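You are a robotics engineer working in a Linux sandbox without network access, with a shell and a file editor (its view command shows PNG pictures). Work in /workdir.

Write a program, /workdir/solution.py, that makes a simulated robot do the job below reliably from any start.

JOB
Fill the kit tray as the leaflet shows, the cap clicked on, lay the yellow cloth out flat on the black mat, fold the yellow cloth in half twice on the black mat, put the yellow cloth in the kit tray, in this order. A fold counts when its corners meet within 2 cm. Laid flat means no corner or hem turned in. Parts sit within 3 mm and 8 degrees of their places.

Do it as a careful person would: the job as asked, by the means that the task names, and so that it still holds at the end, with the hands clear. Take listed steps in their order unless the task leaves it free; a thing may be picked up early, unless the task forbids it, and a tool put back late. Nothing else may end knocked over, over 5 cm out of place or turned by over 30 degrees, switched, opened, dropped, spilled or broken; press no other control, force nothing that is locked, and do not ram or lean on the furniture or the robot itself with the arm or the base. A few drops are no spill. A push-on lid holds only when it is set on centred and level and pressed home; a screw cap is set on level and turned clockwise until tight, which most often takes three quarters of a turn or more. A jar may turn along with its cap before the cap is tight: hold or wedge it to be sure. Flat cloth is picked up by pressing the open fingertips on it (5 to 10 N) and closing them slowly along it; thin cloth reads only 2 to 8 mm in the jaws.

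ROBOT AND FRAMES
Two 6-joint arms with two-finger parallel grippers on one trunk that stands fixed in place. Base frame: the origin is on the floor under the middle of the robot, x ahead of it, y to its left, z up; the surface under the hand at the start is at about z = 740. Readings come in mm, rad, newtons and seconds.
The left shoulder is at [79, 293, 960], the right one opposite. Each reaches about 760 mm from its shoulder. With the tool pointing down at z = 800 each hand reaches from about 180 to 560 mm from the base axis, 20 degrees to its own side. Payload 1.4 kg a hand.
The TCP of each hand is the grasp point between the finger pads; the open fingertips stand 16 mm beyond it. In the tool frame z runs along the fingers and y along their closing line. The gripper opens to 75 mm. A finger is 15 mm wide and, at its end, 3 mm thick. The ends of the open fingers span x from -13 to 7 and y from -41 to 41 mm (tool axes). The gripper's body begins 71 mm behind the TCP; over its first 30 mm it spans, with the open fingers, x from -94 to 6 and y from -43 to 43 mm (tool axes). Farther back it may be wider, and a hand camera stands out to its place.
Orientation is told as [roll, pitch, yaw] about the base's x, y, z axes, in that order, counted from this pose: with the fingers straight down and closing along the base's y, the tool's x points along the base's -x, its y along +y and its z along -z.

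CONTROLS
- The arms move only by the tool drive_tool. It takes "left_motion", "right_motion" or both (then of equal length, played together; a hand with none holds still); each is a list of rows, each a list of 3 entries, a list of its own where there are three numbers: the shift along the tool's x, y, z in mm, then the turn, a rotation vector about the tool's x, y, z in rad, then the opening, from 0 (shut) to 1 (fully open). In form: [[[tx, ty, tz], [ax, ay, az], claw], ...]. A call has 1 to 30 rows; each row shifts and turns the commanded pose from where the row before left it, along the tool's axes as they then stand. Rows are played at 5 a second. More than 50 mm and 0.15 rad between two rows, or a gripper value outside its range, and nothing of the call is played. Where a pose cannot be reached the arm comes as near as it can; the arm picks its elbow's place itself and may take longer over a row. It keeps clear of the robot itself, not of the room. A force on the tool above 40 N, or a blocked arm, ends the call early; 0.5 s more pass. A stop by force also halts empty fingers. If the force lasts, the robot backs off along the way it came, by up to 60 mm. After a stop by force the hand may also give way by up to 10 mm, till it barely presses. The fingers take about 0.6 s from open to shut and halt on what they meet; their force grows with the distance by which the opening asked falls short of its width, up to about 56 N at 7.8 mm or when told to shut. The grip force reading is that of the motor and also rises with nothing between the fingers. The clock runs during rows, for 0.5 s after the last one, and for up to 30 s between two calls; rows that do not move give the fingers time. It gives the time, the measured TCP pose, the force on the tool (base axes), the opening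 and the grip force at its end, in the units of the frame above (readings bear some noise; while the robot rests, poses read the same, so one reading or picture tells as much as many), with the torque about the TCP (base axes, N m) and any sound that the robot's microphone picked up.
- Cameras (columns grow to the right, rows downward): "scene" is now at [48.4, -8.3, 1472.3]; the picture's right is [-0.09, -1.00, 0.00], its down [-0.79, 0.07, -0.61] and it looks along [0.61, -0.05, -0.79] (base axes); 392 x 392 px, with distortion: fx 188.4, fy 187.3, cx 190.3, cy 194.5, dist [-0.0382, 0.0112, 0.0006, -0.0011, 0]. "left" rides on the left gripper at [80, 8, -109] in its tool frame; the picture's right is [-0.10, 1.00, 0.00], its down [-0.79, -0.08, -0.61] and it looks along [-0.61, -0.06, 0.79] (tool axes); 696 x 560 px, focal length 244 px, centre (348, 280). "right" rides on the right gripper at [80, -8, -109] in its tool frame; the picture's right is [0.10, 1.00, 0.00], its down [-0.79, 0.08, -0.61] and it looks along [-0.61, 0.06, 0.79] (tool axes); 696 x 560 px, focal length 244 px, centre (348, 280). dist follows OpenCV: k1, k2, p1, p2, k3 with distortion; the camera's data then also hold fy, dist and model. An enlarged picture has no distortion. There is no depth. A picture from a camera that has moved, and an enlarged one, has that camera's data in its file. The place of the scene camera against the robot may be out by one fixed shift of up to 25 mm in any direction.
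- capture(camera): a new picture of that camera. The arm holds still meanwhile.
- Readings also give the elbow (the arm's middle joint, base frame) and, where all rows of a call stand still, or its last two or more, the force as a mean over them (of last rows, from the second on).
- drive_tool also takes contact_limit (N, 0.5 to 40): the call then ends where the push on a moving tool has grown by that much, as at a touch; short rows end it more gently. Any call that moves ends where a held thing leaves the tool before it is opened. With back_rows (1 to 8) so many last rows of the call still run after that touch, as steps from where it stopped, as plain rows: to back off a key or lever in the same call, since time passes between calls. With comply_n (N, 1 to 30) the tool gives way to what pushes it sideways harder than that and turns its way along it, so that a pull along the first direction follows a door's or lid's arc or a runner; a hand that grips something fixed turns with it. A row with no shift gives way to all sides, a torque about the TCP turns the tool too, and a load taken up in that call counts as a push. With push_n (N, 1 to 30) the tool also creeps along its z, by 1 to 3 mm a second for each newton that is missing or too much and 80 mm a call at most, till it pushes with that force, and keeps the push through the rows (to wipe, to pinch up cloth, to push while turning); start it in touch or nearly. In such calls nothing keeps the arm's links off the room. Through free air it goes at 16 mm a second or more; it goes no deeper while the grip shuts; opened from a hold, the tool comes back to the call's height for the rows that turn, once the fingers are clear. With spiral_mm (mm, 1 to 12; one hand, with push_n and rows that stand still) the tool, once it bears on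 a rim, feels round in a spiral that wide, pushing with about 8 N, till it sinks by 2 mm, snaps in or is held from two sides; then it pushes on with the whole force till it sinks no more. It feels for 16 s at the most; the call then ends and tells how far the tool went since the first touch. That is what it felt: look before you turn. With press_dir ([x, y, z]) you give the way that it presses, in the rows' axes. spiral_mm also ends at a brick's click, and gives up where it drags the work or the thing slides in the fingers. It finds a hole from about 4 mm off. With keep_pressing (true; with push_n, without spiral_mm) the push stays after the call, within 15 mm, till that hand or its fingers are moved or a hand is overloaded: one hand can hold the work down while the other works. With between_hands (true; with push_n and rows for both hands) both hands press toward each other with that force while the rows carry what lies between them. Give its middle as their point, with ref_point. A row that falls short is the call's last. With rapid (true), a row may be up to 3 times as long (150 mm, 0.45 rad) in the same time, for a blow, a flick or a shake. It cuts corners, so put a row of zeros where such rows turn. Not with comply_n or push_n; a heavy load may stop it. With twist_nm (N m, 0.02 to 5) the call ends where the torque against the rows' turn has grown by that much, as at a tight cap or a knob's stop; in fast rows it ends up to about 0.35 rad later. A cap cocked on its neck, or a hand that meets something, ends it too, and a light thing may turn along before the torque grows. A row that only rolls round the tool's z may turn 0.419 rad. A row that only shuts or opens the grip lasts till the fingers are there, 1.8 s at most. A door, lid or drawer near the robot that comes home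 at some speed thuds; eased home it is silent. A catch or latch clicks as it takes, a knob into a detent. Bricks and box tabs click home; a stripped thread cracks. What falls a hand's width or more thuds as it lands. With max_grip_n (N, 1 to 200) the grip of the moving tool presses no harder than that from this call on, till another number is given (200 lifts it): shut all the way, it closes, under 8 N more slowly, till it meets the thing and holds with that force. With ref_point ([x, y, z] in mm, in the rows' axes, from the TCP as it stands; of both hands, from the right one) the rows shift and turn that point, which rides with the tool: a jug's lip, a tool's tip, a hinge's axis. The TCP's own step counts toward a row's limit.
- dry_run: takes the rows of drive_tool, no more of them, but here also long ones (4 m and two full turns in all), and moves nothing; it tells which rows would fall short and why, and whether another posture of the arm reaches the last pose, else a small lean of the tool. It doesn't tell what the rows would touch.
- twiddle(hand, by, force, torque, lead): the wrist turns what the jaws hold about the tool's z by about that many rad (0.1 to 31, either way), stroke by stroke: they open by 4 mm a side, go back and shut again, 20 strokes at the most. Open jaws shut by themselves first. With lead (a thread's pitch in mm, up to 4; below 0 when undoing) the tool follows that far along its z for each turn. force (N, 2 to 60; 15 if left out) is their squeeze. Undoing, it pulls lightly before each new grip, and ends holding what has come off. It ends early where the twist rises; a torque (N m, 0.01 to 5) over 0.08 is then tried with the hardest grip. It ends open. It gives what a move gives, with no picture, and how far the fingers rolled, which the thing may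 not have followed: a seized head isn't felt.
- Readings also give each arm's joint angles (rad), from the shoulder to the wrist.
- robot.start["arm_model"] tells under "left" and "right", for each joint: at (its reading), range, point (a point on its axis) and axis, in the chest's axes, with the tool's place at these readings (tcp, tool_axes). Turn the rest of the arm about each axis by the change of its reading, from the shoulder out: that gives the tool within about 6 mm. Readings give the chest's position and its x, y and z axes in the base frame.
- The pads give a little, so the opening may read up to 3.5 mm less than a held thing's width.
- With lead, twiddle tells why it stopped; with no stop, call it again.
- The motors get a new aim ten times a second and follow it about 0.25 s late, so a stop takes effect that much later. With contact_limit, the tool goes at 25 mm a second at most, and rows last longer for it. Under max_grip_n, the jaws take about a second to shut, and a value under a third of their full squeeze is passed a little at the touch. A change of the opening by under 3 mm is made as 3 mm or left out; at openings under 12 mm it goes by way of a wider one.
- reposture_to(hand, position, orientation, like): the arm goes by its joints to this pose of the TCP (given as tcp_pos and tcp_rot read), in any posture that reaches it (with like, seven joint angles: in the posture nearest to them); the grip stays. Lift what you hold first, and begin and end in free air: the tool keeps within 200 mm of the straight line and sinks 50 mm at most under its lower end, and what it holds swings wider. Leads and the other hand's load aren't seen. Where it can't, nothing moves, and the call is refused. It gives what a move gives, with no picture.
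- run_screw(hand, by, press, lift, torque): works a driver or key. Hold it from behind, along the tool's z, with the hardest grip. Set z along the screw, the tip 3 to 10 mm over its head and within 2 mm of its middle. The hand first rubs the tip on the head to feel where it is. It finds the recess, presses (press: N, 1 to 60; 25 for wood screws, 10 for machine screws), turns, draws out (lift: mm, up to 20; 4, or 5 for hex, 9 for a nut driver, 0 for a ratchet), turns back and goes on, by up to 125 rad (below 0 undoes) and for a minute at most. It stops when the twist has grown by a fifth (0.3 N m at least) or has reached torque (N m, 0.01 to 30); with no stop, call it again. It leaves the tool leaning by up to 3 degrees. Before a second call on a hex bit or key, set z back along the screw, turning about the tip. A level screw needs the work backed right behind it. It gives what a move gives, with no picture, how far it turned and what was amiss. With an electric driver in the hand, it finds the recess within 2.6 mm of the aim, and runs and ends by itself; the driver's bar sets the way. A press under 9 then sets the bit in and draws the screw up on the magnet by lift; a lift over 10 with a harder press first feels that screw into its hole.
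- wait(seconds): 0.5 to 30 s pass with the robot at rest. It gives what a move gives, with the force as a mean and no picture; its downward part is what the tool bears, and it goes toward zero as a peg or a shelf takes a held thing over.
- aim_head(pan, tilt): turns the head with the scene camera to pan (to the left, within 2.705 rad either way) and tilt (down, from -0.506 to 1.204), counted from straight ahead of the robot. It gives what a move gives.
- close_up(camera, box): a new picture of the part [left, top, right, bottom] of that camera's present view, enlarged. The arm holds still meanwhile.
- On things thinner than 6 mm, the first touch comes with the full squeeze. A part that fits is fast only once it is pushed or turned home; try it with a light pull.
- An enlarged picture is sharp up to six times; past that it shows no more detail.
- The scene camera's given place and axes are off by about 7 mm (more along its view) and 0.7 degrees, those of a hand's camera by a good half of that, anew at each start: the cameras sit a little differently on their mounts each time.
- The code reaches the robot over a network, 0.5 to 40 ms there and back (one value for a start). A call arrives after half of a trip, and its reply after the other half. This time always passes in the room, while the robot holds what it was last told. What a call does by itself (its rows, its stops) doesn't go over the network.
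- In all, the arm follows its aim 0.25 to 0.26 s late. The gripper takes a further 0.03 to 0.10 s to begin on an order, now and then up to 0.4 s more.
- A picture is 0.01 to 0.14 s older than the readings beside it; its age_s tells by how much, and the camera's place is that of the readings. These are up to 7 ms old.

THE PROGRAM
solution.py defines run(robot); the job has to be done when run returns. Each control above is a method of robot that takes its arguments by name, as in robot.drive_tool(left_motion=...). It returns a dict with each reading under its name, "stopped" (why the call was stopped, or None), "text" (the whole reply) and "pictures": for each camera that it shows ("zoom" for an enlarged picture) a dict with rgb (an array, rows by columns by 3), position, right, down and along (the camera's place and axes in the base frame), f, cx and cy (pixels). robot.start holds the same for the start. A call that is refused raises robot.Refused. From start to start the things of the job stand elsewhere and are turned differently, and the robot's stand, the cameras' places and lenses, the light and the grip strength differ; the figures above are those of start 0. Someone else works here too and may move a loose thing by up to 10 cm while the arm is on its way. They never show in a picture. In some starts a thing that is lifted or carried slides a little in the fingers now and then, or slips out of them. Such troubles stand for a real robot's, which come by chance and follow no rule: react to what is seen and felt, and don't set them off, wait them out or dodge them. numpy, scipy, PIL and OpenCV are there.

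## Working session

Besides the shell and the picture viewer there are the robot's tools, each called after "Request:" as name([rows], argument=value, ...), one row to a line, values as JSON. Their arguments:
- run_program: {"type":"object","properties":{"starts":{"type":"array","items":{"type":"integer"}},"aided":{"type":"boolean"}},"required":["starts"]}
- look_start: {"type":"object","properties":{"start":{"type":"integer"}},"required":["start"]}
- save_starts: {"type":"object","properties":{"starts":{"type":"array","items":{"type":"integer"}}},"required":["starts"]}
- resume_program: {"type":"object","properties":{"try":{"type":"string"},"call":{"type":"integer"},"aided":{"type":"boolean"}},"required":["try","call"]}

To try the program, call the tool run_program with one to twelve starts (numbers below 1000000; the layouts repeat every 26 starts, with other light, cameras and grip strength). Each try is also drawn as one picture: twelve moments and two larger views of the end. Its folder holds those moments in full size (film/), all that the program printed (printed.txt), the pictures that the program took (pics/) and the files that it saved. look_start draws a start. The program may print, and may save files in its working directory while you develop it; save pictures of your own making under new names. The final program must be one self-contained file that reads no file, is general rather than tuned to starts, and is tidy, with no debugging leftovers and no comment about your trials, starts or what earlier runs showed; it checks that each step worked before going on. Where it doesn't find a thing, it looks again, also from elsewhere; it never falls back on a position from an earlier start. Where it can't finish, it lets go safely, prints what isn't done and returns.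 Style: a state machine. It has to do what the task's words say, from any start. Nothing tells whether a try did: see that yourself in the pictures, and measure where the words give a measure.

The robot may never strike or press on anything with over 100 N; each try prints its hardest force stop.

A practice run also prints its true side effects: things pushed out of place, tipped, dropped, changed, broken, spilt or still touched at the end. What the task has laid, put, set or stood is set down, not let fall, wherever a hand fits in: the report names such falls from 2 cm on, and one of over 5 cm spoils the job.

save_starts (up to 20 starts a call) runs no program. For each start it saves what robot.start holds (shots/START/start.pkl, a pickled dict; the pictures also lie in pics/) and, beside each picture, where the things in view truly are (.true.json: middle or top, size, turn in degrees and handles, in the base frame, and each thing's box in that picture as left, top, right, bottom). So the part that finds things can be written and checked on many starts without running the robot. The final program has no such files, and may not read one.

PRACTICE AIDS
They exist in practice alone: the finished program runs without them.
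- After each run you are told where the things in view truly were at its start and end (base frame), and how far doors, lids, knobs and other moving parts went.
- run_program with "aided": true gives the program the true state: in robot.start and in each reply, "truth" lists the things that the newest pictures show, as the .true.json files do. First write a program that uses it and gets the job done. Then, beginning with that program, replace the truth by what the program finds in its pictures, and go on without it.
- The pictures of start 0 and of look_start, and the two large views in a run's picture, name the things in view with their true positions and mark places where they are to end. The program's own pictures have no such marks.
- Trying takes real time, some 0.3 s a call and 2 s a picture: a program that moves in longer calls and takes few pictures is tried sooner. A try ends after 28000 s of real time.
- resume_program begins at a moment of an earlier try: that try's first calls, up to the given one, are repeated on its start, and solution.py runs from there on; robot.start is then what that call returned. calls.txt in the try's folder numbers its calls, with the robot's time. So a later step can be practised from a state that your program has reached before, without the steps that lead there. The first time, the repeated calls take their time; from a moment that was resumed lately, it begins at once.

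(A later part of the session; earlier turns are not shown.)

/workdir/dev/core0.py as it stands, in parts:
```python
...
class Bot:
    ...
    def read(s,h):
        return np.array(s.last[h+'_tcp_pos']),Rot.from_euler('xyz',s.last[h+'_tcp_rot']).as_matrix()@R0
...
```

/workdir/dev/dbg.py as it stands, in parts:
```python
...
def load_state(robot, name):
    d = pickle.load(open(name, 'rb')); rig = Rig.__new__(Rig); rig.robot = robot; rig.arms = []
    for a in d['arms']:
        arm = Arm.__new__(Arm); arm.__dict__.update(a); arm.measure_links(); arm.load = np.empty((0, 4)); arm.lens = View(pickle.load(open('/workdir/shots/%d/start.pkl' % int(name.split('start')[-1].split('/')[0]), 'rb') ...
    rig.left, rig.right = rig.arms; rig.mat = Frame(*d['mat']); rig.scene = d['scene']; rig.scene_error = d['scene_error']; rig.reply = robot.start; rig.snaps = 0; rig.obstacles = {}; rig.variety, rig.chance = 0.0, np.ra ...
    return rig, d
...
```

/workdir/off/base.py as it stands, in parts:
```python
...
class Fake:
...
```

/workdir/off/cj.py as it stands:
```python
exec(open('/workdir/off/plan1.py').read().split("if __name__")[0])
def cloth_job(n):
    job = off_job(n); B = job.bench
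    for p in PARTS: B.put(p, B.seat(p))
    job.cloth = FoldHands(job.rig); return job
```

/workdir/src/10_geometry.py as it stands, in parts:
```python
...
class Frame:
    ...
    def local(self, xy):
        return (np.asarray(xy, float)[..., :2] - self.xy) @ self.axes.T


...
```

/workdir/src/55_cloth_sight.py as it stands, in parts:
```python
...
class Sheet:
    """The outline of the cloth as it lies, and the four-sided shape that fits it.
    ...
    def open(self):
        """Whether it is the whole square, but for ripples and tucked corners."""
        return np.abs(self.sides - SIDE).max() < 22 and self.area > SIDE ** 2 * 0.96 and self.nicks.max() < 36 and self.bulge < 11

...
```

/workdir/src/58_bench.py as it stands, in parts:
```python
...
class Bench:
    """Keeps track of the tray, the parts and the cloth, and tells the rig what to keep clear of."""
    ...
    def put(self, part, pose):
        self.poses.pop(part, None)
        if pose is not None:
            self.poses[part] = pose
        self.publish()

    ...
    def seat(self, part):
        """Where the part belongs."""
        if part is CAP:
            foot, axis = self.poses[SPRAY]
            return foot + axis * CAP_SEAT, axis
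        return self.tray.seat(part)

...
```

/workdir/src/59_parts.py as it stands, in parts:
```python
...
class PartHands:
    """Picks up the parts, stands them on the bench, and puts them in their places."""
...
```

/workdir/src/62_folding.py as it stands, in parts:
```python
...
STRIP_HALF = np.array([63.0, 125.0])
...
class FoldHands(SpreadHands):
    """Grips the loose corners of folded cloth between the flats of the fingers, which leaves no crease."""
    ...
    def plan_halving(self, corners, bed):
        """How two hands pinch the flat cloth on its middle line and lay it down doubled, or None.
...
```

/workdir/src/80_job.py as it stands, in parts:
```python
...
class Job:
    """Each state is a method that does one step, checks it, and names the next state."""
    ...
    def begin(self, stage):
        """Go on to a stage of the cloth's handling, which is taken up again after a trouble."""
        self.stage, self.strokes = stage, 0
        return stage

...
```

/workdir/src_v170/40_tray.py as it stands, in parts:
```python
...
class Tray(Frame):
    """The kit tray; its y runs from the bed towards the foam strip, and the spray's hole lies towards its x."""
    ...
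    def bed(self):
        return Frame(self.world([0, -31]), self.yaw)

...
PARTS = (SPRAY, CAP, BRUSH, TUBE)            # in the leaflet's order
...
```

```bash
cd /workdir && cat off/fold_map.py off/base.py | head -90; cat dev/f0.py; ls runs/173_start129 | head -30
```

```text
exec(open('/workdir/off/cj.py').read())
for arg in sys.argv[1:]:
    n, *dy = map(int, arg.split(','))
    job = cloth_job(n); H, rig = job.cloth, job.rig; mat = rig.mat; B = job.bench
    if dy: B.move_tray(Tray(B.tray.xy + mat.axes[1] * dy[0], B.tray.yaw))
    t0 = time.time(); L = H.find_lanes(); t1 = time.time(); place = L[0][0]
    plan = H.plan_halving(place.world(box_corners([126, 126])), B.tray.bed); t2 = time.time()
    out = [arg, 'lanes', len(L), sum(l[1] > 0 for l in L), mat.local(place.xy).round(), round(place.yaw, 2), L[0][1:3], round(L[0][3], 2)]
    if plan:
        f = plan[-1]; pad, ends = f.hem.pad()
        out += ['turn', round(plan[2], 1), f.arm.name, 'c', round(f.cost, 2), 'pad', mat.local(pad.xy).round(), round(pad.yaw, 2)]
        s = H.plan_shove(pad, ends, B.tray.bed)
        out += ['shove', s and (round(s[0], 2), mat.local(s[1].xy).round(), round(wrap(s[1].yaw - pad.yaw), 2))]
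    print(str(' '.join(map(str, out))).replace('np.float64', ''), 't', round(t1 - t0), round(t2 - t1), flush=True)
import glob, pickle, json, sys
for f in sorted(glob.glob('/workdir/src/*.py')): exec(compile(open(f).read(), f, 'exec'))
exec(open('/workdir/dev/dbg.py').read())
class Fake:
    def __init__(s, n): s.start = pickle.load(open(f'/workdir/shots/{n}/start.pkl', 'rb'))
def truth_of(n):
    d = json.load(open(f'/workdir/shots/{n}/pics/000_scene.true.json')); return d if isinstance(d, list) else d.get('things', d)
def off_rig(n):
    rig = Rig(Fake(n)); T = truth_of(n); m = [t for t in T if t['name'] == 'black mat'][0]
    rig.mat = Frame(m['top'][:2], np.radians(m['yaw'] + 90)); return rig, T
LAYOUTS = [0, 1, 4, 7, 8, 15, 17, 20, 23, 3, 13, 16, 24]
def CLOTH(name='', show=True):
    T = G['x'].robot.capture(camera='scene').get('truth'); rig = G['job'].rig
    if not T: return
    if thing(T, 'black mat', 'top') and 'W0' not in G: G['W0'] = [t for t in T if t['name'] == 'black mat']
    if 'W0' in G: G['W'] = truth_frame(rig, G['W0'])
    c = thing(T, 'yellow cloth')
    if c is None or 'W' not in G: return log(name, 'no cloth')
    C = G['W'](c['own_corners']); G['open'] = c['lies_open']
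    if show: log(name, np.c_[rig.mat.local(C), C[:, 2] - 740].round().astype(int).tolist(), 'top', c['top_z'] - 740, 'open', c['lies_open'], 'pairs', np.sort([norm(C[i] - C[j]) for i in range(4) for j in range(i)]).round().astype(int).tolist())
    return C
def SHOW(sheet, corners=(), plan=None, name=''):
    v = G['view']; C = CLOTH('  truth'); G['n'] = G.get('n', 0) + 1; M = G['job'].rig.mat
    im = v.rgb[..., ::-1].astype(np.uint8).copy(); px = lambda p: tuple(int(k) for k in v.project(p))
    for i, c in enumerate(() if C is None else C): cv2.circle(im, px(c), 5, (255, 0, 0) if i % 2 else (0, 130, 0), 2)
    for c in corners: cv2.putText(im, str(int(c.belief * 10)), px(at(c.xy + c.inward * 16, 3)), 0, .55, (0, 0, 200), 2)
    if plan: cv2.arrowedLine(im, px(at(plan[0].right.xy, 3)), px(at(plan[0].left.xy, 3)), (255, 255, 255), 1, tipLength=.05)
    cv2.imwrite(f"s{G['n']:02d}_{name}{G.get('open', '')}.png", im)
    if 'peek' in G: cv2.imwrite(f"p{G['n']:02d}.png", G.pop('peek').rgb[..., ::-1].astype(np.uint8))
    pickle.dump(dict(outline=sheet.outline, view=vdump(v), C=C, mat=(M.xy, M.yaw), hints=G['job'].cloth.hints), open(f"d{G['n']:02d}.pkl", 'wb'))
    log(f"#{G['n']} call", G['x'].robot.n + G.get('call0', 0), 'area', round(sheet.area), 'sides', sheet.sides.round(), 'diag', sheet.diagonals.round(), 'nicks', sheet.nicks.round(1), 'bulge', round(sheet.bulge, 1), *(['worth', round(plan[0].worth, 2), 'hem', round(plan[0].hem, 2), 'chord', round(plan[0].chord)] if plan else []))
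    if G['n'] > G.get('max', 99) + 6 * (name != 'flatten') or G.get('once') and (G['job'].troubles or name in G['once']) or G['job'].rig.reply['clock'] > G.get('tmax', 1e9): raise SystemExit
def resumed(robot):
    import glob
    n = start_no(); f = sorted(glob.glob(f'/workdir/runs/*_start{n}/state.pkl'))[-1]
    if not os.path.exists(f'/workdir/shots/{n}'): os.symlink(f'/workdir/shots/{n % 26}', f'/workdir/shots/{n}')
    job = Job.__new__(Job); job.rig, d = load_state(robot, f); job.troubles, job.clearings, job.widest, job.towed = 0, 0, 0.0, False; job.begin(G.get('state', 'flatten')); job.facing = G.get('facing'); job.home = None; rig = job.rig
    B = job.bench = Bench(rig); job.parts, job.cloth = PartHands(rig, B), FoldHands(rig, B); B.tray = Tray(*d['tray'])
    for p in PARTS: B.put(p, B.seat(p))
    return job
@guard
def run(robot):
    robot = Spy(robot)
    class x: pass
    x.robot = robot; G['x'] = x; P = eval('dict(' + open('/workdir/dev/params.txt').read() + ')'); G.update(P)
    if robot.start['clock'] > 1 and P.get('mark'):
        import glob
        job, things = UNMARK(robot, sorted(glob.glob(f"/workdir/runs/*_start{start_no()}/mark_{P['mark']}.pkl"))[-1]); go(job, **things)
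    elif robot.start['clock'] > 1:
        job = G['job'] = resumed(robot); job.run(P.get('state', 'flatten'))
    else:
        job = G['job'] = Job(robot); flatten = job.flatten; snap = SNAP
        globals()['SNAP'] = globals()['TRUTH'] = lambda *a: None
        def first():
            save_state(job.rig, 'state.pkl', tray=(job.bench.tray.xy, job.bench.tray.yaw), calls=robot.n); log('PARTS DONE at call', robot.n); job.flatten = flatten
            return 'flatten'
        job.flatten = first; G['n'] = 0; job.run()
def FILM(name, pts=None):
    rig = G['job'].rig; v = rig.scene_view(np.vstack([at(rig.mat.world(box_corners(MAT_HALF + 10)), h) for h in (0, 120)]) if pts is None else pts); C = CLOTH(name); G['k'] = G.get('k', 0) + 1
    im = v.rgb[..., ::-1].astype(np.uint8).copy()
    for i, c in enumerate(() if C is None else C): cv2.circle(im, tuple(int(k) for k in v.project(c)), 5, (255, 0, 0) if i % 2 else (0, 130, 0), 2)
    cv2.imwrite(f"s{G.get('n', 0):02d}z{G['k']:02d}_{name.strip()}.png", im)
def REL(name, plan):
    C = CLOTH(show=False); h = plan.hem
    if C is None: return
    f = lambda p, o: [int(round(v)) for v in ((p[:2] - o) @ h.inward, (p[:2] - o) @ h.along, p[2] - 740)]
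    if name in ('laid', 'slip') and G.get('plan') is not plan: G['plan'] = plan; G['order'] = np.argsort(norm(C[:, :2] - h.loose))
    C = C[G['order']]; o = h.opposite if name in ('down', 'out') else h.loose; tip = jaw_tip(plan.arm)
    log('   ', name, 'near', f(C[0], o), f(C[1], o), 'far', f(C[2], h.opposite), f(C[3], h.opposite), 'tip', f(tip, o), 'max', round(max(norm(a - b) for a in C for b in C)))
    if G.get('film2'): FILM2(name, plan)
def FILM2(name, plan):
    rig = G['job'].rig; v = rig.hand_zoom(plan.arm, np.vstack([at(jaw_tip(plan.arm)[:2] + box_corners([45, 45]), h) for h in (0, 30)])); G['k'] = G.get('k', 0) + 1
    cv2.imwrite(f"s{G.get('n', 0):02d}z{G['k']:02d}_{name}.png", v.rgb[..., ::-1].astype(np.uint8))
def MARK(name, **things):
    class P(pickle.Pickler):
        def persistent_id(s, o):
            if isinstance(o, Spy): return 'robot'
            if isinstance(o, type) and globals().get(o.__name__) is o and o.__module__ == Job.__module__: return o.__name__
            if isinstance(o, Part): return 'part%d' % PARTS.index(o)
    job = G['job']; d = job.__dict__.pop('flatten', None)
    P(open(f'mark_{name}.pkl', 'wb')).dump((job, things, {k: G[k] for k in ('W0', 'order', 'n', 'plan') if k in G})); log('MARK', name, 'call +', G['x'].robot.n)
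    if d: job.flatten = d
def UNMARK(robot, path):
    class U(pickle.Unpickler):
        def persistent_load(s, k): return robot if k == 'robot' else PARTS[int(k[4:])] if k.startswith('part') else globals()[k]
    job, things, g = U(open(path, 'rb')).load(); G.update(g); G['job'] = job
    return job, things
def SHOW2(corners, grabs, plan):
    import glob
    M = G['job'].rig.mat; v = G['view']; f = glob.glob(f"s{G['n']:02d}_*.png")
    d = lambda g: g and (round(g.worth, 2), round(g.chord), M.local(g.left.xy).round().astype(int).tolist(), M.local(g.right.xy).round().astype(int).tolist())
    log('   grab', d(plan and plan[0]), *(['best', d(grabs[0])] if grabs and (not plan or plan[0] is not grabs[0]) else []), 'cpu', round(time.process_time()))
    if not f: return
    im = cv2.imread(f[0]); px = lambda p: tuple(int(k) for k in v.project(p))
    for c in corners: cv2.putText(im, str(int(c.belief * 10)), px(at(c.xy + c.inward * 16, 3)), 0, .7, (0, 0, 200), 2)
    if plan: cv2.arrowedLine(im, px(at(plan[0].right.xy, 3)), px(at(plan[0].left.xy, 3)), (255, 255, 255), 2, tipLength=.05)
    cv2.imwrite(f[0], im)
def SNAP2(v, name, pixels):
    im = v.rgb[..., ::-1].astype(np.uint8).copy(); G['k'] = G.get('k', 0) + 1
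    for p in pixels[:, :, [0, 60, -1]].reshape(-1, 2): cv2.circle(im, tuple(int(k) for k in np.clip(p, -999, 999)), 1, (255, 0, 0), -1)
    cv2.imwrite(f"f{G['k']:02d}_{name}.png", im)
def FLAPS(arm, inward):
    C = CLOTH(show=False)
    if C is None: return
    L = (C[:, :2] - G['job'].cloth.touch(arm)) @ np.c_[inward, left_of(inward)]; L = L[np.argsort(L[:, 0])[:2]]
    log('      true flaps', L[np.argsort(-L[:, 1])].round().tolist())
calls.txt
d01.pkl
d02.pkl
d03.pkl
d04.pkl
d05.pkl
d06.pkl
d07.pkl
d08.pkl
d09.pkl
d10.pkl
d11.pkl
d12.pkl
d13.pkl
d14.pkl
d15.pkl
d16.pkl
d17.pkl
d18.pkl
film
film.png
log.txt
p03.png
p04.png
p05.png
p06.png
p07.png
p08.png
p09.png
p10.png
```

```bash
cd /workdir && cat src/58_bench.py; cat dev/p2.py | head -80
```

```text
# ---------------------------------------------------------------- what stands where

class Bench:
    """Keeps track of the tray, the parts and the cloth, and tells the rig what to keep clear of."""

    TILES = [(60, -110), (60, 110), (240, -110), (240, 110), (-90, -110), (-90, 110), (240, 340), (-20, 340), (60, -300)]

    def __init__(self, rig):
        self.rig, self.tray, self.cloth = rig, None, None
        self.poses, self.views = {}, []
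        self.publish()

    def publish(self):
        mat = self.rig.mat
        boxes = {"back of the bench": (Frame(mat.world([650, 100]), mat.yaw), np.array([300, 600]), 300),
                 "side of the bench": (Frame(mat.world([100, -565]), mat.yaw), np.array([270, 300]), 45)}
        boxes.update({part.name: part.obstacle(*pose) for part, pose in self.poses.items()})
        if self.tray is not None:
            boxes.update(self.tray.obstacles())
        self.rig.obstacles = boxes

    def put(self, part, pose):
        self.poses.pop(part, None)
        if pose is not None:
            self.poses[part] = pose
        self.publish()

    def on_bench(self, xy):
        return (np.abs(self.rig.mat.local(xy) - [130, 60]) < [305, 460]).all(-1)

    def seat(self, part):
        """Where the part belongs."""
        if part is CAP:
            foot, axis = self.poses[SPRAY]
            return foot + axis * CAP_SEAT, axis
        return self.tray.seat(part)

    def seated(self, part):
        known = part in self.poses and (part is not CAP or self.seated(SPRAY))
        return known and norm(self.poses[part][0] - self.seat(part)[0]) < 3

    def wide_view(self):
        return self.rig.scene_view(at(self.rig.mat.world([130, 110] + box_corners([290, 400]))))

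    def look_at_tray(self):
        """True if the scene camera shows the tray; what sits in it goes along with it."""
        before = self.tray
        inside = [part for part in self.poses if self.seated(part)] if before else []
        for rough in (before, None):
            rough = rough or find_tray(self.wide_view(), self.rig.mat)
            if rough is not None:
                view = self.rig.scene_view(rough.foam_corners())
                for part in inside:
                    view.hide(part.hull(at(rough.world(before.local(self.poses[part][0])), self.poses[part][0][2] - TABLE_Z), UP))
                tray, _, share = rough.fitted(view)
                if share > 0.5:
                    self.move_tray(tray)
                    return True
        return False

    def check_seats(self):
        """Forget where those parts are that do not stand in the tray as they should."""
        inside = [part for part in PARTS if self.seated(part) and part is not CAP]
        view = inside and self.rig.scene_view(np.vstack([self.tray.foam_corners() + UP * height for height in (0, 70)]))
        for part in inside:
            if not self.stands_right(part, view):
                log('   WOULD FORGET', part.name) or G.get('forget') and self.put(part, None)

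    def move_tray(self, tray):
        inside = [part for part in PARTS if self.tray and self.seated(part)]
        self.tray = tray
        for part in inside:
            self.poses[part] = self.seat(part)
        self.publish()

    def spot(self, part, view, near=None, within=130.0):
        """The pose of a loose part in a picture, or None."""
        if part is CAP:
            for other, pose in self.poses.items():
                if other is not CAP:
                    view.hide(other.hull(*pose))

        def allowed(xy):
            outside = (np.abs(self.tray.local(xy)) > Tray.HALF + 5).any(-1)
            return self.on_bench(xy) & outside & (near is None or norm(xy - near[:2]) < within)

        return part.find(view, allowed)

    def tile(self, xy, half=130):
        return self.rig.scene_view(np.vstack([at(xy[:2] + box_corners([half, half]), height) for height in (0, 60)]))

    def look_for(self, parts):
        """Find these loose parts with the scene camera, or else with the hands' cameras; gives those that none shows."""
        tiles, views = [self.rig.mat.world(tile) for tile in self.TILES], {}
        for part in sorted(parts, key=lambda part: part is CAP):
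            last = self.poses.get(part)
            order = range(len(tiles)) if last is None else np.argsort(norm(tiles - last[0][:2]))
            self.put(part, None)
            for i in order:
                if i not in views:
                    views[i] = self.tile(tiles[i])
                rough = self.spot(part, views[i])
                pose = rough and self.spot(part, self.tile(rough[0], 70), rough[0], 40)
                if pose:
                    self.put(part, pose)
                    break
        away = unit(self.cloth.mean(0) - self.rig.scene["position"][:2])
        for xy in [self.cloth[(self.cloth @ away).argmax()], self.cloth.mean(0), *tiles]:
            missing = [part for part in parts if part not in self.poses]
            view = missing and self.rig.peek(at(xy + box_corners([90, 90])), enlarged=True)
            for part in missing if view else ():
                self.put(part, self.spot(part, view)); log('   peeked', part.name, self.poses.get(part))
        return [part for part in parts if part not in self.poses]

    def stands_right(self, part, view):
        """Whether the part's colour keeps within the outline that it has when it is in its place."""
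        foot, axis = self.poses[part]
        rings = [foot + axis * height + at(towards(np.arange(12) * np.pi / 6) * (part.radius + out), -TABLE_Z)
                 for out, over in ((3, 4), (22, 22)) for height in (0, part.bands[-1][1] + over)]
        inner, outer = (view.covered(np.vstack(pair)) for pair in (rings[:2], rings[2:]))
        coloured = (part.tone(view) > 0.5) & outer
        log('   stands', part.name, coloured.sum(), (coloured & ~inner).sum())
        return (coloured & ~inner).sum() <= 0.15 * coloured.sum() + 20

    def cloth_unmoved(self):
        """Whether the scene camera shows the cloth's edge where it was seen last."""
        view = self.rig.scene_view(np.vstack([at(self.cloth + offset) for offset in box_corners([14, 14])]))
        inward = left_of(unit(np.roll(self.cloth, -4, 0) - np.roll(self.cloth, 4, 0)))
        pixels = view.project(at(np.array([self.cloth + inward * 7, self.cloth - inward * 7]), 4))
        inner, outer = sample(yellowness(view.rgb), pixels)[:, view.sees(pixels).all(0)] > 0.6
        log('   unmoved', (outer | ~inner).sum(), len(inner))
        return (outer | ~inner).sum() < 0.3 * len(inner) + 30

    def look_at_cloth(self, height=3.0, closely=False):
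        """True if the cameras show the cloth; closely, a hand's camera fills in what the scene camera does not show."""
        rig = self.rig
        rough = cloth_outline([self.wide_view()], height, rig.mat.world([0, 130]), 420, 3)[0]
        if rough is None or not closely:
            self.cloth = rough
            return rough is not None
        views = self.views = [rig.scene_view(np.vstack([at(rough + offset, height) for offset in box_corners([14, 14])]))]; G['view'] = views[0]
        while True:
            self.cloth, cut = cloth_outline(views, height, (rough.min(0) + rough.max(0)) / 2, np.ptp(rough, axis=0).max() / 2 + 70, 0.7)
            if self.cloth is None or len(cut) == 0 or len(views) > 2:
                return self.cloth is not None
            view = rig.peek(at(cut[np.argsort(cut[:, 0])[len(cut) // 2]] + box_corners([55, 55]))); log('   peek', len(cut), cut.mean(0), view is not None)
            if view is None:
                return True
            views.append(view); G['peek'] = view
NAMES = dict(spray='screen spray', tube='swab tube', brush='dust brush', cap='spray cap')
G = {}
def SNAP(v, name=''):
    G['n'] = G.get('n', 0) + 1; cv2.imwrite(f"s{G['n']:02d}_{name}.png", v.rgb[..., ::-1].astype(np.uint8)); pickle.dump(vdump(v), open(f"v{G['n']:02d}.pkl", 'wb'))
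def TRUTH(part):
    T = G['x'].robot.close_up(camera=G['arm'].name, box=[0, 0, 696, 560])['truth']; t = thing(T, NAMES[part.name]); b = thing(T, 'kit tray', 'top') or G.get('b'); G['b'] = b
    if not (t and b): return log('      no truth')
    tr = Tray(b['top'][:2], np.radians(b['yaw'] + 90)); tr = Tray(tr.world([0, 31]), tr.yaw)
    ref = tr.hole(part.name) if part is not CAP else np.array(thing(T, 'screen spray')['centre'][:2])
    d = np.r_[t['centre'][:2] - ref, t['centre'][2] - 740 - part.height / 2]
    log('      true', (t['centre'][:2] - ref).round(1), t['centre'][2] - 740 - part.height / 2, t.get('tilt'), b['top'][:2], b['yaw'])
    return d
def start_no(): return int(os.getcwd().split('start')[-1])
```

```bash
cd /workdir && cat off/cj.py; cat src/61_spreading.py
```

```text
exec(open('/workdir/off/plan1.py').read().split("if __name__")[0])
def cloth_job(n):
    job = off_job(n); B = job.bench
    for p in PARTS: B.put(p, B.seat(p))
    job.cloth = FoldHands(job.rig); return job


# ---------------------------------------------------------------- laying the cloth out

class Grab:
    """Two corners of the cloth's outline, and how likely they are the two ends of one of its hems.

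    A hem is about as long as a side, and it is evenly lit up to its edge where a fold is shaded."""

    def __init__(self, outline, left, right, view):
        self.left, self.right = left, right
        self.chord = norm(left.xy - right.xy)
        self.line = (left.xy - right.xy) / self.chord
        arc = min((np.roll(outline, -a.index, 0)[:(b.index - a.index) % len(outline)] for a, b in ((left, right), (right, left))), key=len)
        pixels = np.array([view.project(at(arc + left_of(unit(np.gradient(arc, axis=0))) * depth, 3))[15:-15] for depth in (4, 14)])
        steps = np.abs(np.diff(np.log(sample(view.gray, pixels) + 1), axis=0))[0, view.sees(pixels).all(0)]
        shading = (steps.sum() + 0.5) / (len(steps) + 5)
        self.worth = expit((260 - self.chord) / 3) * expit(0.65 * np.log(left.belief * right.belief) - np.log(shading + 0.01)
                                                           - abs(len(arc) - SIDE + 5) / 70 - 2.2)
        self.sense = 1 if cross2(self.line, outline.mean(0) - right.xy) > 0 else -1       # the hands move away from the cloth

    def matches(self, ends):
        """Whether it takes the cloth at these two points."""
        return norm(np.array([[self.left.xy], [self.right.xy]]) - ends).min(0).max() < 40


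class SpreadHands(ClothHands):
    """Lifts the cloth by its corners until it hangs free, and lays it down again while drawing it along."""

    OPENING = 42.0
    HEM_SPAN = SIDE - 2 * OPENING - 12      # between the fingertips, when they hold the two ends of a hem
    HANG = 290.0
    SINGLE = 3.1                            # a pinch of one layer reads less than this

    def __init__(self, rig, bench):
        super().__init__(rig, bench)
        self.lanes, self.hints, self.tried = None, [], []

    def free(self, points, margin=8.0):
        """Whether cloth that lies at these points keeps off what stands on the bench."""
        return all((np.abs(frame.local(points)) > half + margin).any(-1).all() for frame, half, _ in self.rig.obstacles.values())

    def lane_paths(self, place, sense, run, span):
        stations = ((run, self.HANG), (run, 195 + 15 * (sense > 0)), (run - 30, 165 + 15 * (sense > 0)), (run - 90, 140), (50, 35), (0, 15))
        return {arm: [at(place.world([sense * (SIDE / 2 - 9 - back), arm.side * span / 2]), height) for back, height in stations]
                for arm in self.rig.arms}

    def lift_paths(self, ends, place, span):
        """Paths from the two ends of the held edge up and round, to span apart over the place; and the turn."""
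        held = Frame(ends.mean(0), heading(ends[0] - ends[1]) - np.pi / 2)
        turn, widths = wrap(place.yaw - held.yaw), np.interp(range(6), [-1, 1], [norm(ends[0] - ends[1]), span])
        frames = [Frame(held.xy + (place.xy - held.xy) * share, held.yaw + turn * share) for share in np.linspace(0, 1, 6)]
        return {arm: [at(frame.world([0, arm.side * width / 2]), height)
                      for frame, width, height in zip(frames, widths, (80, 200, 260, 280, 290, 290))] for arm in self.rig.arms}, turn

    def find_lanes(self):
        """Places on the mat for the flat cloth, best first, each with the way and the run to lay it there."""
        mat, lanes = self.rig.mat, []
        for yaw, x, y in zip(*grid(mat.yaw + np.arange(-1, 2) * np.pi / 2, [-20, 0, 20, 60, 100], [-38, -20, 0, 20, 38])):
            place = Frame(mat.world([x, y]), yaw)
            middles = {arm: place.world([0, arm.side * (SIDE / 2 - 12)]) for arm in self.rig.arms}
            halving = abs(yaw) < 1 and self.plan(middles, dict.fromkeys(middles, place.axes[0]))
            if not halving or not self.free(polygon_samples(place.world(box_corners([SIDE / 2] * 2)), 8, 0)[0]):
                continue
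            self.adopt(dict.fromkeys(self.rig.arms, (yaw, hand_axes(yaw, 0.3))))
            for sense, run in itertools.product((1, -1), (330, 280)):
                paths = self.lane_paths(place, sense, run, self.HEM_SPAN)
                if min(path[0][0] for path in paths.values()) > 205:
                    swept = place.world(np.stack(grid(-sense * np.arange(130, run - 90, 20), np.arange(-125, 126, 25)), -1))
                    cost = self.carry_cost(paths, 0.0, level=True) + halving[0] + np.hypot(x / 20, y / 38) * 0.1 + (x > 20)
                    lanes.append((place, sense, run, cost + 0.2 * (run < 300) + 0.4 * (not self.free(swept))))
        return sorted((lane for lane in lanes if lane[3] < np.inf), key=lambda lane: lane[3])

    def corners_of(self, sheet, views):
        """The corners of the cloth's outline, with what the last move tells about them."""
        corners = [corner for corner in find_corners(sheet.outline, views) if self.rig.mat.local(corner.xy)[0] > -MAT_HALF[0] - 22]
        for corner, (xy, odds) in itertools.product(corners, self.hints):
            xy = sheet.outline[(sheet.outline @ xy).argmax()] if norm(xy) < 2 else xy
            if norm(corner.xy - xy) < 30:
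                corner.belief = odds * corner.belief / (1 + (odds - 1) * corner.belief)
        return corners

    def grabs_of(self, sheet, corners, view):
        """The pairs of corners, the most promising first.

        A pair that was tried just now counts for less. So does a tucked corner, since it comes out when it trails."""
        grabs = [Grab(sheet.outline, a, b, view) for a, b in itertools.permutations(corners, 2)
                 if norm(a.xy - b.xy) > 150 and unit(a.xy - b.xy)[1] > -0.5]
        for grab in grabs:
            grab.worth *= 0.4 ** sum(grab.matches(ends) for ends in self.tried) / self.rig.varied(1.0) ** 2
            for corner in (grab.left, grab.right) if sheet.open else ():
                grab.worth *= np.interp(sheet.nicks[norm(sheet.corners - corner.xy).argmin()], [4, 12], [1, 0.4])
        return sorted(grabs, key=lambda grab: -grab.worth)

    def make_room(self, tip, spot, line):
        """The cost, the left hand's axes while it holds the cloth at tip, and the right hand's way to pinch at spot; or None."""
        left, right = self.rig.arms
        axes, *holding = self.carry_axes(left, tip, 0.0, False)
        costs, yaws, pinches = self.postures(right, spot, line, 0.6, [-1])
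        best = cheapest_pair([(0.2 * holding[0], holding[1]), (costs, right.balls(tcp_for(at(spot), pinches), pinches))])
        return best and (best[0], axes[best[1][0]], (yaws[best[1][1]], pinches[best[1][1]]))

    def lane_for(self, ends, sense, span):
        """The cost and the lane for laying the cloth that the hands hold at these ends, or None."""
        for place, _, run, cost in [lane for lane in self.lanes if lane[1] == sense][:16]:
            lift, turn = self.lift_paths(ends, place, span)
            if (self.carry_cost(self.lane_paths(place, sense, run, span), turn, level=True) < 2.5
                    and self.carry_cost(lift, np.linspace(0, turn, 6)) < 2.5):
                return cost + 0.1 * turn ** 2, (place, sense, run)
        return None

    def plan_grab(self, grab):
        """The cost, the spots and the hands' ways for laying the cloth by these two corners, or None."""
        left, right = self.rig.arms
        spots = {arm: corner.xy + corner.inward * 16 - arm.side * grab.line * self.OPENING / 2
                 for arm, corner in ((left, grab.left), (right, grab.right))}
        first = self.plan({left: spots[left]}, {left: grab.line}, 0.6, {left: -1})
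        if first is None:
            return None
        self.adopt(first[1])
        taut = grab.line * np.clip(grab.chord - 205, 0, self.OPENING) / 2
        ends = np.array([spots[left] - taut, spots[right] + taut])
        second = self.make_room(at(ends[0], 12), ends[1], grab.line)
        if second is None:
            return None
        self.adopt({right: second[2]})
        lane = self.lane_for(ends, grab.sense, max(norm(ends[0] - ends[1]), self.HEM_SPAN))
        return lane and (first[0] + second[0] + lane[0], spots, first[1] | {right: second[2]})

    def best_grab(self, grabs):
        """The most promising of the pairs that the hands can take, with its plan; or None."""
        best = (0.0, None)
        for grab in grabs[:14]:
            plan = grab.worth > best[0] and self.plan_grab(grab)
            if plan and grab.worth / (1 + 0.15 * plan[0]) > best[0]:
                best = (grab.worth / (1 + 0.15 * plan[0]), (grab, *plan[1:]))
        return best[1]

    def take_pair(self, grab, spots, ways):
        """Pinch one corner, lean that hand out of the way and pinch the other; True if both hold."""
        rig, (left, right) = self.rig, self.rig.arms
        axes = ways[right][1]
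        aside = right.reach((tcp_for(at(spots[right] - grab.line * 110, 150), axes), axes))
        self.approach({left: spots[left]}, ways, self.OPENING, None if aside is None else {right: aside})
        if not self.take(left, spots[left], -grab.left.inward, self.OPENING):
            return False
        give = np.r_[grab.line, 0] * -np.clip(grab.chord - 205, 0, self.OPENING) / 2
        tip, spot, upright = at(self.tip(left)[:2], 12), spots[right] - give[:2] * 0.6, left.goal
        room = self.make_room(tip + give, spot, grab.line)
        if room is not None:
            self.follow({left: [(tcp_for(tip, room[1]), room[1])]})
            self.approach({right: spot}, {right: room[2]}, self.OPENING)
            if self.take(right, spot, -grab.right.inward, self.OPENING, give):
                return True
            rig.park(right)
            self.follow({left: [upright]})
        log('   room', room is not None)
        self.spread({left: grab.line}, self.OPENING)
        return False

    def lay_by_pair(self, grab, spots, ways):
        """True if the cloth was lifted by both corners and laid on the mat."""
        rig, (left, right) = self.rig, self.rig.arms
        self.tried.append(np.array([grab.left.xy, grab.right.xy]))
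        if not self.take_pair(grab, spots, ways):
            return False
        self.hints, self.tried = [], []
        ends = np.array([self.tip(arm)[:2] for arm in rig.arms])
        span = max(norm(ends[0] - ends[1]), self.HEM_SPAN + 2 * self.OPENING - sum(self.bite.values()))
        found = self.lane_for(ends, grab.sense, span) or self.lane_for(ends, -grab.sense, span)
        if found is None:
            return False
        place, sense, _ = lane = found[1]
        lift, turn = self.lift_paths(ends, place, span)
        log('   gaps', left.gap, right.gap, 'width', round(norm(ends[0] - ends[1])), 'span', round(span), 'turn', round(turn, 2), 'lane', rig.mat.local(place.xy), round(place.yaw, 2), lane[1:], list(self.bite.values()))
        self.carry({arm: path[:1] for arm, path in lift.items()})
        self.carry({arm: path[1:] for arm, path in lift.items()}, turn)
        paths = self.lane_paths(*lane, span)
        self.carry({arm: path[:1] for arm, path in paths.items()})
        self.carry({arm: path[1:] for arm, path in paths.items()}, level=True)
        kept, odds = self.holds(*spots), [2.0 if arm.gap < self.SINGLE else 0.4 for arm in rig.arms]
        self.spread({arm: place.axes[1] * arm.side for arm in spots}, self.OPENING)
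        self.tried = [place.world([[sense * SIDE / 2, arm.side * (span / 2 + self.OPENING + 6)] for arm in rig.arms])]
        self.hints = [*zip(self.tried[0], odds), (-sense * place.axes[0], 2.0)]
        return kept

    def plan_tow(self, grab):
        """The corner and the plan for drawing the cloth along the bench until both hands reach this pair; or None."""
        mat, options = self.rig.mat, []
        for (corner, other), arm, sense in itertools.product(itertools.permutations([grab.left, grab.right]), self.rig.arms, (1, -1)):
            middle, line = mat.world([-20, 10]), unit(corner.xy - other.xy)
            way, spot = unit(middle - other.xy), corner.xy + corner.inward * 16 - line * self.OPENING / 2
            end = middle + way * 95
            plan = way @ line > 0.2 and (end - spot) @ way > 50 and self.plan({arm: spot}, {arm: line}, 0.8, {arm: sense})
            if plan:
                self.adopt(plan[1])
                path = [at(spot, 50), at((spot + end) / 2, 60), at(end, 15)]
                turn = wrap(heading(way) + sense * np.pi / 2 - plan[1][arm][0])
                cost = plan[0] + self.carry_cost({arm: path}, np.linspace(0, turn, 3), level=True) - way @ line
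                options.append((cost, corner, arm, spot, plan[1], path, turn))
        best = min(options, key=lambda option: option[0], default=(np.inf,))
        return best[1:] if best[0] < np.inf else None

    def tow(self, corner, arm, spot, ways, path, turn):
        """True if the cloth was drawn along the bench by the corner."""
        self.approach({arm: spot}, ways, self.OPENING)
        if not self.take(arm, spot, -corner.inward, self.OPENING):
            return False
        log('   tow gap', arm.gap, arm.name, 'turn', round(turn, 2), self.rig.mat.local(np.array(path)[[0, -1]]).round())
        way = unit(path[-1][:2] - spot)
        self.carry({arm: [self.tip(arm) + UP * 40, *path[1:]]}, turn + ways[arm][0] - self.yaw[arm], level=True)
        kept, odds = self.holds(arm), 3.0 if arm.gap < self.SINGLE else 0.5
        self.spread({arm: way}, self.OPENING)
        self.hints, self.tried = [(path[-1][:2] + way * self.OPENING, odds)], []
        return kept

    def plan_trail(self, corner):
        """The corner and the plan for lifting the cloth by it and drawing it out where both hands reach it; or None."""
        mat, options = self.rig.mat, []
        spot = corner.xy + corner.inward * (13 + self.OPENING / 2)
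        for arm, sense in itertools.product(self.rig.arms, (1, -1)):
            plan = self.plan({arm: spot}, {arm: corner.inward}, 0.8, {arm: sense})
            if plan is None:
                continue
            self.adopt(plan[1])
            lines = []
            for x, y, way in zip(*grid([-60, -20, 20, 60], [-30, 0, 30, 60], np.arange(16) * np.pi / 8)):
                lane = Frame(mat.world([x, y]), way)
                strip = lane.world(np.stack(grid(np.arange(-190, 171, 30), [-70, 0, 70]), -1))
                if self.free(strip, 20) and mat.local(strip)[:, 0].min() > -165 and strip[:, 0].min() > 200:
                    lines.append((norm(lane.xy - [400, 0]) / 300 + 0.6 * np.cos(way) ** 2, lane))
            for cost, lane in sorted(lines, key=lambda line: line[0])[:24]:
                path = [at(lane.world([along, 0]), height) for along, height in ((-190, 335), (-175, 300), (100, 35), (140, 15))]
                turn = wrap(lane.yaw + sense * np.pi / 2 - plan[1][arm][0] + np.pi)
                options.append((cost + plan[0] + self.carry_cost({arm: path}, turn, level=True), corner, arm, spot, plan[1], path, turn))
        best = min(options, key=lambda option: option[0], default=(np.inf,))
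        return best[1:] if best[0] < np.inf else None

    def trail(self, corner, arm, spot, ways, path, turn):
        """True if the cloth was lifted by the corner and drawn out behind it."""
        self.approach({arm: spot}, ways, self.OPENING)
        if not self.take(arm, spot, -corner.inward, self.OPENING):
            return False
        start, way = self.tip(arm), unit(path[-1] - path[0] - UP * (path[-1] - path[0])[2])[:2]
        log('   gap', arm.gap, arm.name, 'turn', round(turn, 2), self.rig.mat.local(np.array(path)[[0, -1]]).round())
        self.carry({arm: [start + UP * 70, at(start + (path[0] - start) * 0.3, 280), path[0]]}, turn + ways[arm][0] - self.yaw[arm])
        self.carry({arm: path[1:]}, level=True)
        kept, odds = self.holds(arm), 3.0 if arm.gap < self.SINGLE else 0.5
        self.spread({arm: way}, self.OPENING)
        self.hints, self.tried = [(path[-1][:2] + way * (self.OPENING + 10), odds), (-way, 4.0)], []
        return kept

    def plan_stroke(self, starts, ends):
        """The cost, the tracks and the axes for drawing two points of the cloth to their ends, or None."""
        count, plans = int(norm(ends - starts).max() / 12) + 3, []
        for arms in (self.rig.arms, self.rig.arms[::-1]):
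            tracks = {arm: np.linspace(start, end, count) for arm, start, end in zip(arms, starts, ends)}
            plan = self.shove_plan(tracks, 0.0)
            if plan is not None:
                plans.append((plan[0], tracks, plan[1]))
        return min(plans, key=lambda plan: plan[0], default=None)

    def plan_roll(self, sheet, k):
        """A stroke that rolls out a tucked corner: pressed behind its flap, the cloth is drawn away from it."""
        inward, nick = unit(sheet.centre - sheet.corners[k]), sheet.nicks[k]
        shift = inward * (20 + 2 * nick)
        if self.rig.mat.local(sheet.corners + shift)[:, 0].min() < -MAT_HALF[0] - 22 or not self.free(sheet.outline + shift, 0):
            return None
        for depth, aside in ((290, 0), (255, 0), (230, 60), (230, -60), (190, 100), (190, -100)):
            starts = sheet.corners[k] + np.array([inward * (2 * nick + 15), inward * depth + left_of(inward) * aside])
            plan = self.plan_stroke(starts, starts + shift)
            if plan is not None:
                return plan
        return None

    def fetch(self, spot):
        """True if the cloth was pinched at this spot and set down on the mat."""
        plans = [self.plan({arm: spot}, {arm: left_of(unit(spot - arm.base))}, 1.0) for arm in self.rig.arms]
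        if not any(plans):
            return False
        ways = min(filter(None, plans), key=lambda plan: plan[0])[1]
        spots = dict.fromkeys(ways, spot)
        self.approach(spots, ways, self.OPENING)
        held = self.pinch(spots, self.OPENING)
        self.carry(dict.fromkeys(ways, [at(spot, 60), at(spot + (self.rig.mat.xy - spot) * 0.3, 220)]))
        self.let_go()
        return held

    def plan_clearing(self, xy):
        """A stroke that draws the cloth's edge away from this place, or None."""
        outline = self.bench.cloth
        edge, way = outline[norm(outline - xy).argmin()], unit(outline.mean(0) - xy)
        tracks = ({arm: np.linspace(edge + way * depth, edge + way * (depth + 55), 6)} for depth in (40, 55, 70) for arm in self.rig.arms)
        return next(((track, plan[1]) for track in tracks if (plan := self.shove_plan(track, 0.0))), None)

    def plan_smoothing(self, sheet, place):
        """A stroke on two opposite corners that presses them down, squares the cloth up and takes it towards the place."""
        yaw = sheet.frame.yaw + np.clip(wrap(4 * (place.yaw - sheet.frame.yaw)) / 4, -0.25, 0.25)
        aims = Frame(place.xy, yaw).world(box_corners([SIDE / 2 + 2] * 2))
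        inward = unit(sheet.centre - sheet.corners)
        needs = np.maximum(sheet.nicks[:2], sheet.nicks[2:]) - sheet.diagonals / 3
        for depth, k in itertools.product((20, 45, 80), np.argsort(-needs)):
            plan = self.plan_stroke((sheet.corners + inward * depth)[k::2], (aims + unit(place.xy - aims) * depth)[k::2])
            if plan is not None:
                return plan
        return None
```

```bash
cd /workdir && cat dev/dbg.py | head -70; sed -n 1,25p off/plan1.py
```

```text
import pickle, time, os
np.set_printoptions(linewidth=200, suppress=True, precision=2)
_LOG = []
def log(*a):
    with open('log.txt', 'a') as f:
        print(*a, file=f)
def save_state(rig, name, **extra):
    pickle.dump(dict(arms=[{k: v for k, v in a.__dict__.items() if k != 'lens'} for a in rig.arms], mat=(rig.mat.xy, rig.mat.yaw), scene=rig.scene, scene_error=rig.scene_error, **extra), open(name, 'wb'))
def load_state(robot, name):
    d = pickle.load(open(name, 'rb')); rig = Rig.__new__(Rig); rig.robot = robot; rig.arms = []
    for a in d['arms']:
        arm = Arm.__new__(Arm); arm.__dict__.update(a); arm.measure_links(); arm.load = np.empty((0, 4)); arm.lens = View(pickle.load(open('/workdir/shots/%d/start.pkl' % int(name.split('start')[-1].split('/')[0]), 'rb'))['pictures'][arm.name]); arm.friction = a.get('friction', np.array([3.0, 11.0, 7.0, 5.0, 6.0, 4.0]) / 1000); arm.update(robot.start); arm.rest_here(); arm.claw = 0 if arm.gap < 12 else arm.gap / 75; rig.arms.append(arm)
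    rig.left, rig.right = rig.arms; rig.mat = Frame(*d['mat']); rig.scene = d['scene']; rig.scene_error = d['scene_error']; rig.reply = robot.start; rig.snaps = 0; rig.obstacles = {}; rig.variety, rig.chance = 0.0, np.random.default_rng(0)
    return rig, d
def vdump(v):
    d = dict(v.__dict__); d['rgb'] = v.rgb.astype(np.uint8); d.pop('gray'); d = {k: x for k, x in d.items() if k in ('rgb','f','centre','position','axes','hidden','hand','q')}
    return d
def vload(d):
    v = View.__new__(View); v.__dict__.update(d); v.rgb = v.rgb.astype(np.float32); v.gray = v.rgb.mean(2); return v
def truth_frame(rig, truth):
    m = [t for t in truth if t['name'] == 'black mat'][0]
    F = Frame(m['top'][:2], np.radians(m['yaw'] + 90))
    return lambda p: np.concatenate([rig.mat.world(F.local(np.array(p, float))), np.array(p, float)[..., 2:]], -1)
def thing(truth, name, key='centre'):
    return next((t for t in truth if t['name'] == name and key in t), None)
class Spy:
    """logs every call with whatever its reply says beyond the readings"""
    def __init__(s, robot): s._r = robot; s.start = robot.start; s.Refused = robot.Refused; s.n = 0; s.truth = None
    def __getattr__(s, name):
        fn = getattr(s._r, name)
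        def call(**kw):
            rep = fn(**kw); s.n += 1
            keys = ('clock', 'left_', 'right_', 'chest', 'head pan', 'truth')
            txt = ' | '.join(l for l in rep.get('text', '').split('\n') if l.strip() and not l.startswith(keys))
            a = {k: (len(v) if k.endswith('motion') else v) for k, v in kw.items() if k != 'press_dir'}
            with open('spy.txt', 'a') as f:
                print(s.n, rep.get('clock'), name, a, rep.get('stopped') or '', ' | '.join(t for t in txt.split(' | ') if 'joints allow' not in t)[:600] if name not in ('capture', 'close_up') else '', [rep.get(h + k) for h in HANDS if h + '_motion' in kw for k in ('_tcp_pos', '_finger_gap', '_contact_force')], file=f)
            return rep
        return call
def guard(fn):
    def run(robot):
        import traceback
        try: fn(robot)
        except Exception: log('CRASH', traceback.format_exc()[-700:])
    return run
exec(open('/workdir/off/base.py').read())
log = print; G = {}
N = dict(spray='screen spray', tube='swab tube', brush='dust brush', cap='spray cap')
def off_job(n):
    rig, T = off_rig(n); job = Job.__new__(Job); job.rig = rig; B = job.bench = Bench(rig); job.parts = PartHands(rig, B); job.home = None
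    t = thing(T, 'kit tray'); B.tray = Tray(t['centre'][:2], np.radians(t['yaw'] + 90)) if t else Tray(rig.mat.world([123, 320]), rig.mat.yaw)
    c = thing(T, 'yellow cloth'); B.cloth = np.vstack([np.array(c['own_corners'])[:, :2], c['centre'][:2] + 80 * towards(np.arange(12) * .52)])
    for p in PARTS: B.put(p, (at(thing(T, N[p.name])['centre']), UP))
    return job
if __name__ == '__main__':
  for n in map(int, sys.argv[1:]):
    job = off_job(n); B = job.bench; t0 = time.time(); out = []
    def survey():
        loose = [p for p in PARTS if not B.seated(p)]
        if not loose: return "return_tray" if job.home else "done"
        return "fetch_tray" if max(job.parts.seat_cost(p, B.tray) for p in loose) > 0.65 else "fill"
    def move_part(a, b, fin):
        if a is None: raise Trouble('no plan')
        out.append(f'{a.part.name}:{fin.__name__[0]}{a.arm.name[0].upper()}{np.arccos(-a.axes[2,2]):.1f}'); B.put(a.part, b.pose)
    job.survey, job.move_part = survey, move_part; log = lambda *a: None
    Drag.run = lambda s: out.append(f'drag{s.arm.name[0].upper()}{job.rig.mat.local(s.target.xy).round()} c{s.cost:.2f}') or True
    state = 'survey'
    try:
        for i in range(50):
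            state = getattr(job, state)()
```

```bash
cd /workdir && cat > off/mk.py <<'E'
exec(open('/workdir/off/base.py').read())
import os
G = {}; log = print
def job_of(run, n):
    if not os.path.exists(f'/workdir/shots/{n}'): os.symlink(f'/workdir/shots/{n % 26}', f'/workdir/shots/{n}')
    job = Job.__new__(Job); job.rig, d = load_state(Fake(n), f'/workdir/runs/{run}_start{n}/state.pkl'); job.troubles, job.clearings, job.widest, job.towed = 0, 0, 0.0, False; job.begin('flatten'); job.home = None
    B = job.bench = Bench(job.rig); job.parts, job.cloth = PartHands(job.rig, B), FoldHands(job.rig, B); B.tray = Tray(*d['tray'])
    for p in PARTS: B.put(p, B.seat(p))
    return job
def look_of(run, n, k): return pickle.load(open(f'/workdir/runs/{run}_start{n}/d{k:02d}.pkl', 'rb'))
E
cat > off/a1.py <<'E'
exec(open('/workdir/off/mk.py').read())
job = job_of(173, 129); H, rig, B = job.cloth, job.rig, job.bench; mat = rig.mat
sheet = Sheet(look_of(173, 129, 5)['outline'], mat.yaw)
print(mat.xy, mat.yaw, 'tray', B.tray.xy, B.tray.yaw, mat.local(B.tray.xy), 'bed', B.tray.bed.xy)
ps = H.plan_shove; bp = H.best_place
def spy(*a):
    r = ps(*a); print('  shove', mat.local(a[0].xy).round(), round(a[0].yaw, 2), a[1], r and r[0]); return r
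H.plan_shove = spy
def spy2(f, half, *a):
    r = bp(f, half, *a)
    if half is STRIP_HALF: print('place', round(f.yaw, 2), r and (round(r[0], 2), mat.local(r[1].xy).round(), round(r[1].yaw, 2)))
    return r
H.best_place = spy2
print(H.plan_halving(sheet.corners, B.tray.bed) is not None)
E
python3 off/a1.py; sed -n 1,12p runs/173_start129/log.txt | cut -c1-150; grep -n "place_tray\|fetch" runs/173_start129/log.txt
```

```text
[ 356. -128.] -0.767944870877505 tray [663.42  15.57] -3.9000427771752 [121.41 316.83] bed [684.74  38.07]
place 0.8 (np.float64(1.28), array([-0., 63.]), 0.6)
place 0.8 None
  shove [-61.  76.] 0.6 (3, 0) None
False
STATE calibrate 0.0 0 0
STATE survey 67.2 5 66
STATE fill 67.9 6 73
spray insert right tilt 0.4 [507. -76. 744.]
   sight spray [2.8 2.8 0. ]
   gap 30.9 miss [-0.6 -0.9  0.7]
   in hand [ 1.   0.4 -1.1] [-0.1 -0.2  0. ] [np.float64(0.65), np.float64(0.42)]
   hole [-1.  -0.6] 1.7 0.51
   hole [-1.5  0.3] 1.1 0.66
   lined up 5 [ 0.  -0.7] height 3.6
   dipped 16.0 [-0.6 -1.  -3.1] [-6.8 -4.2  4.2]
   hole [-2.2  1.4] 0.4 0.66
85:STATE place_tray 252.9 13 255
```

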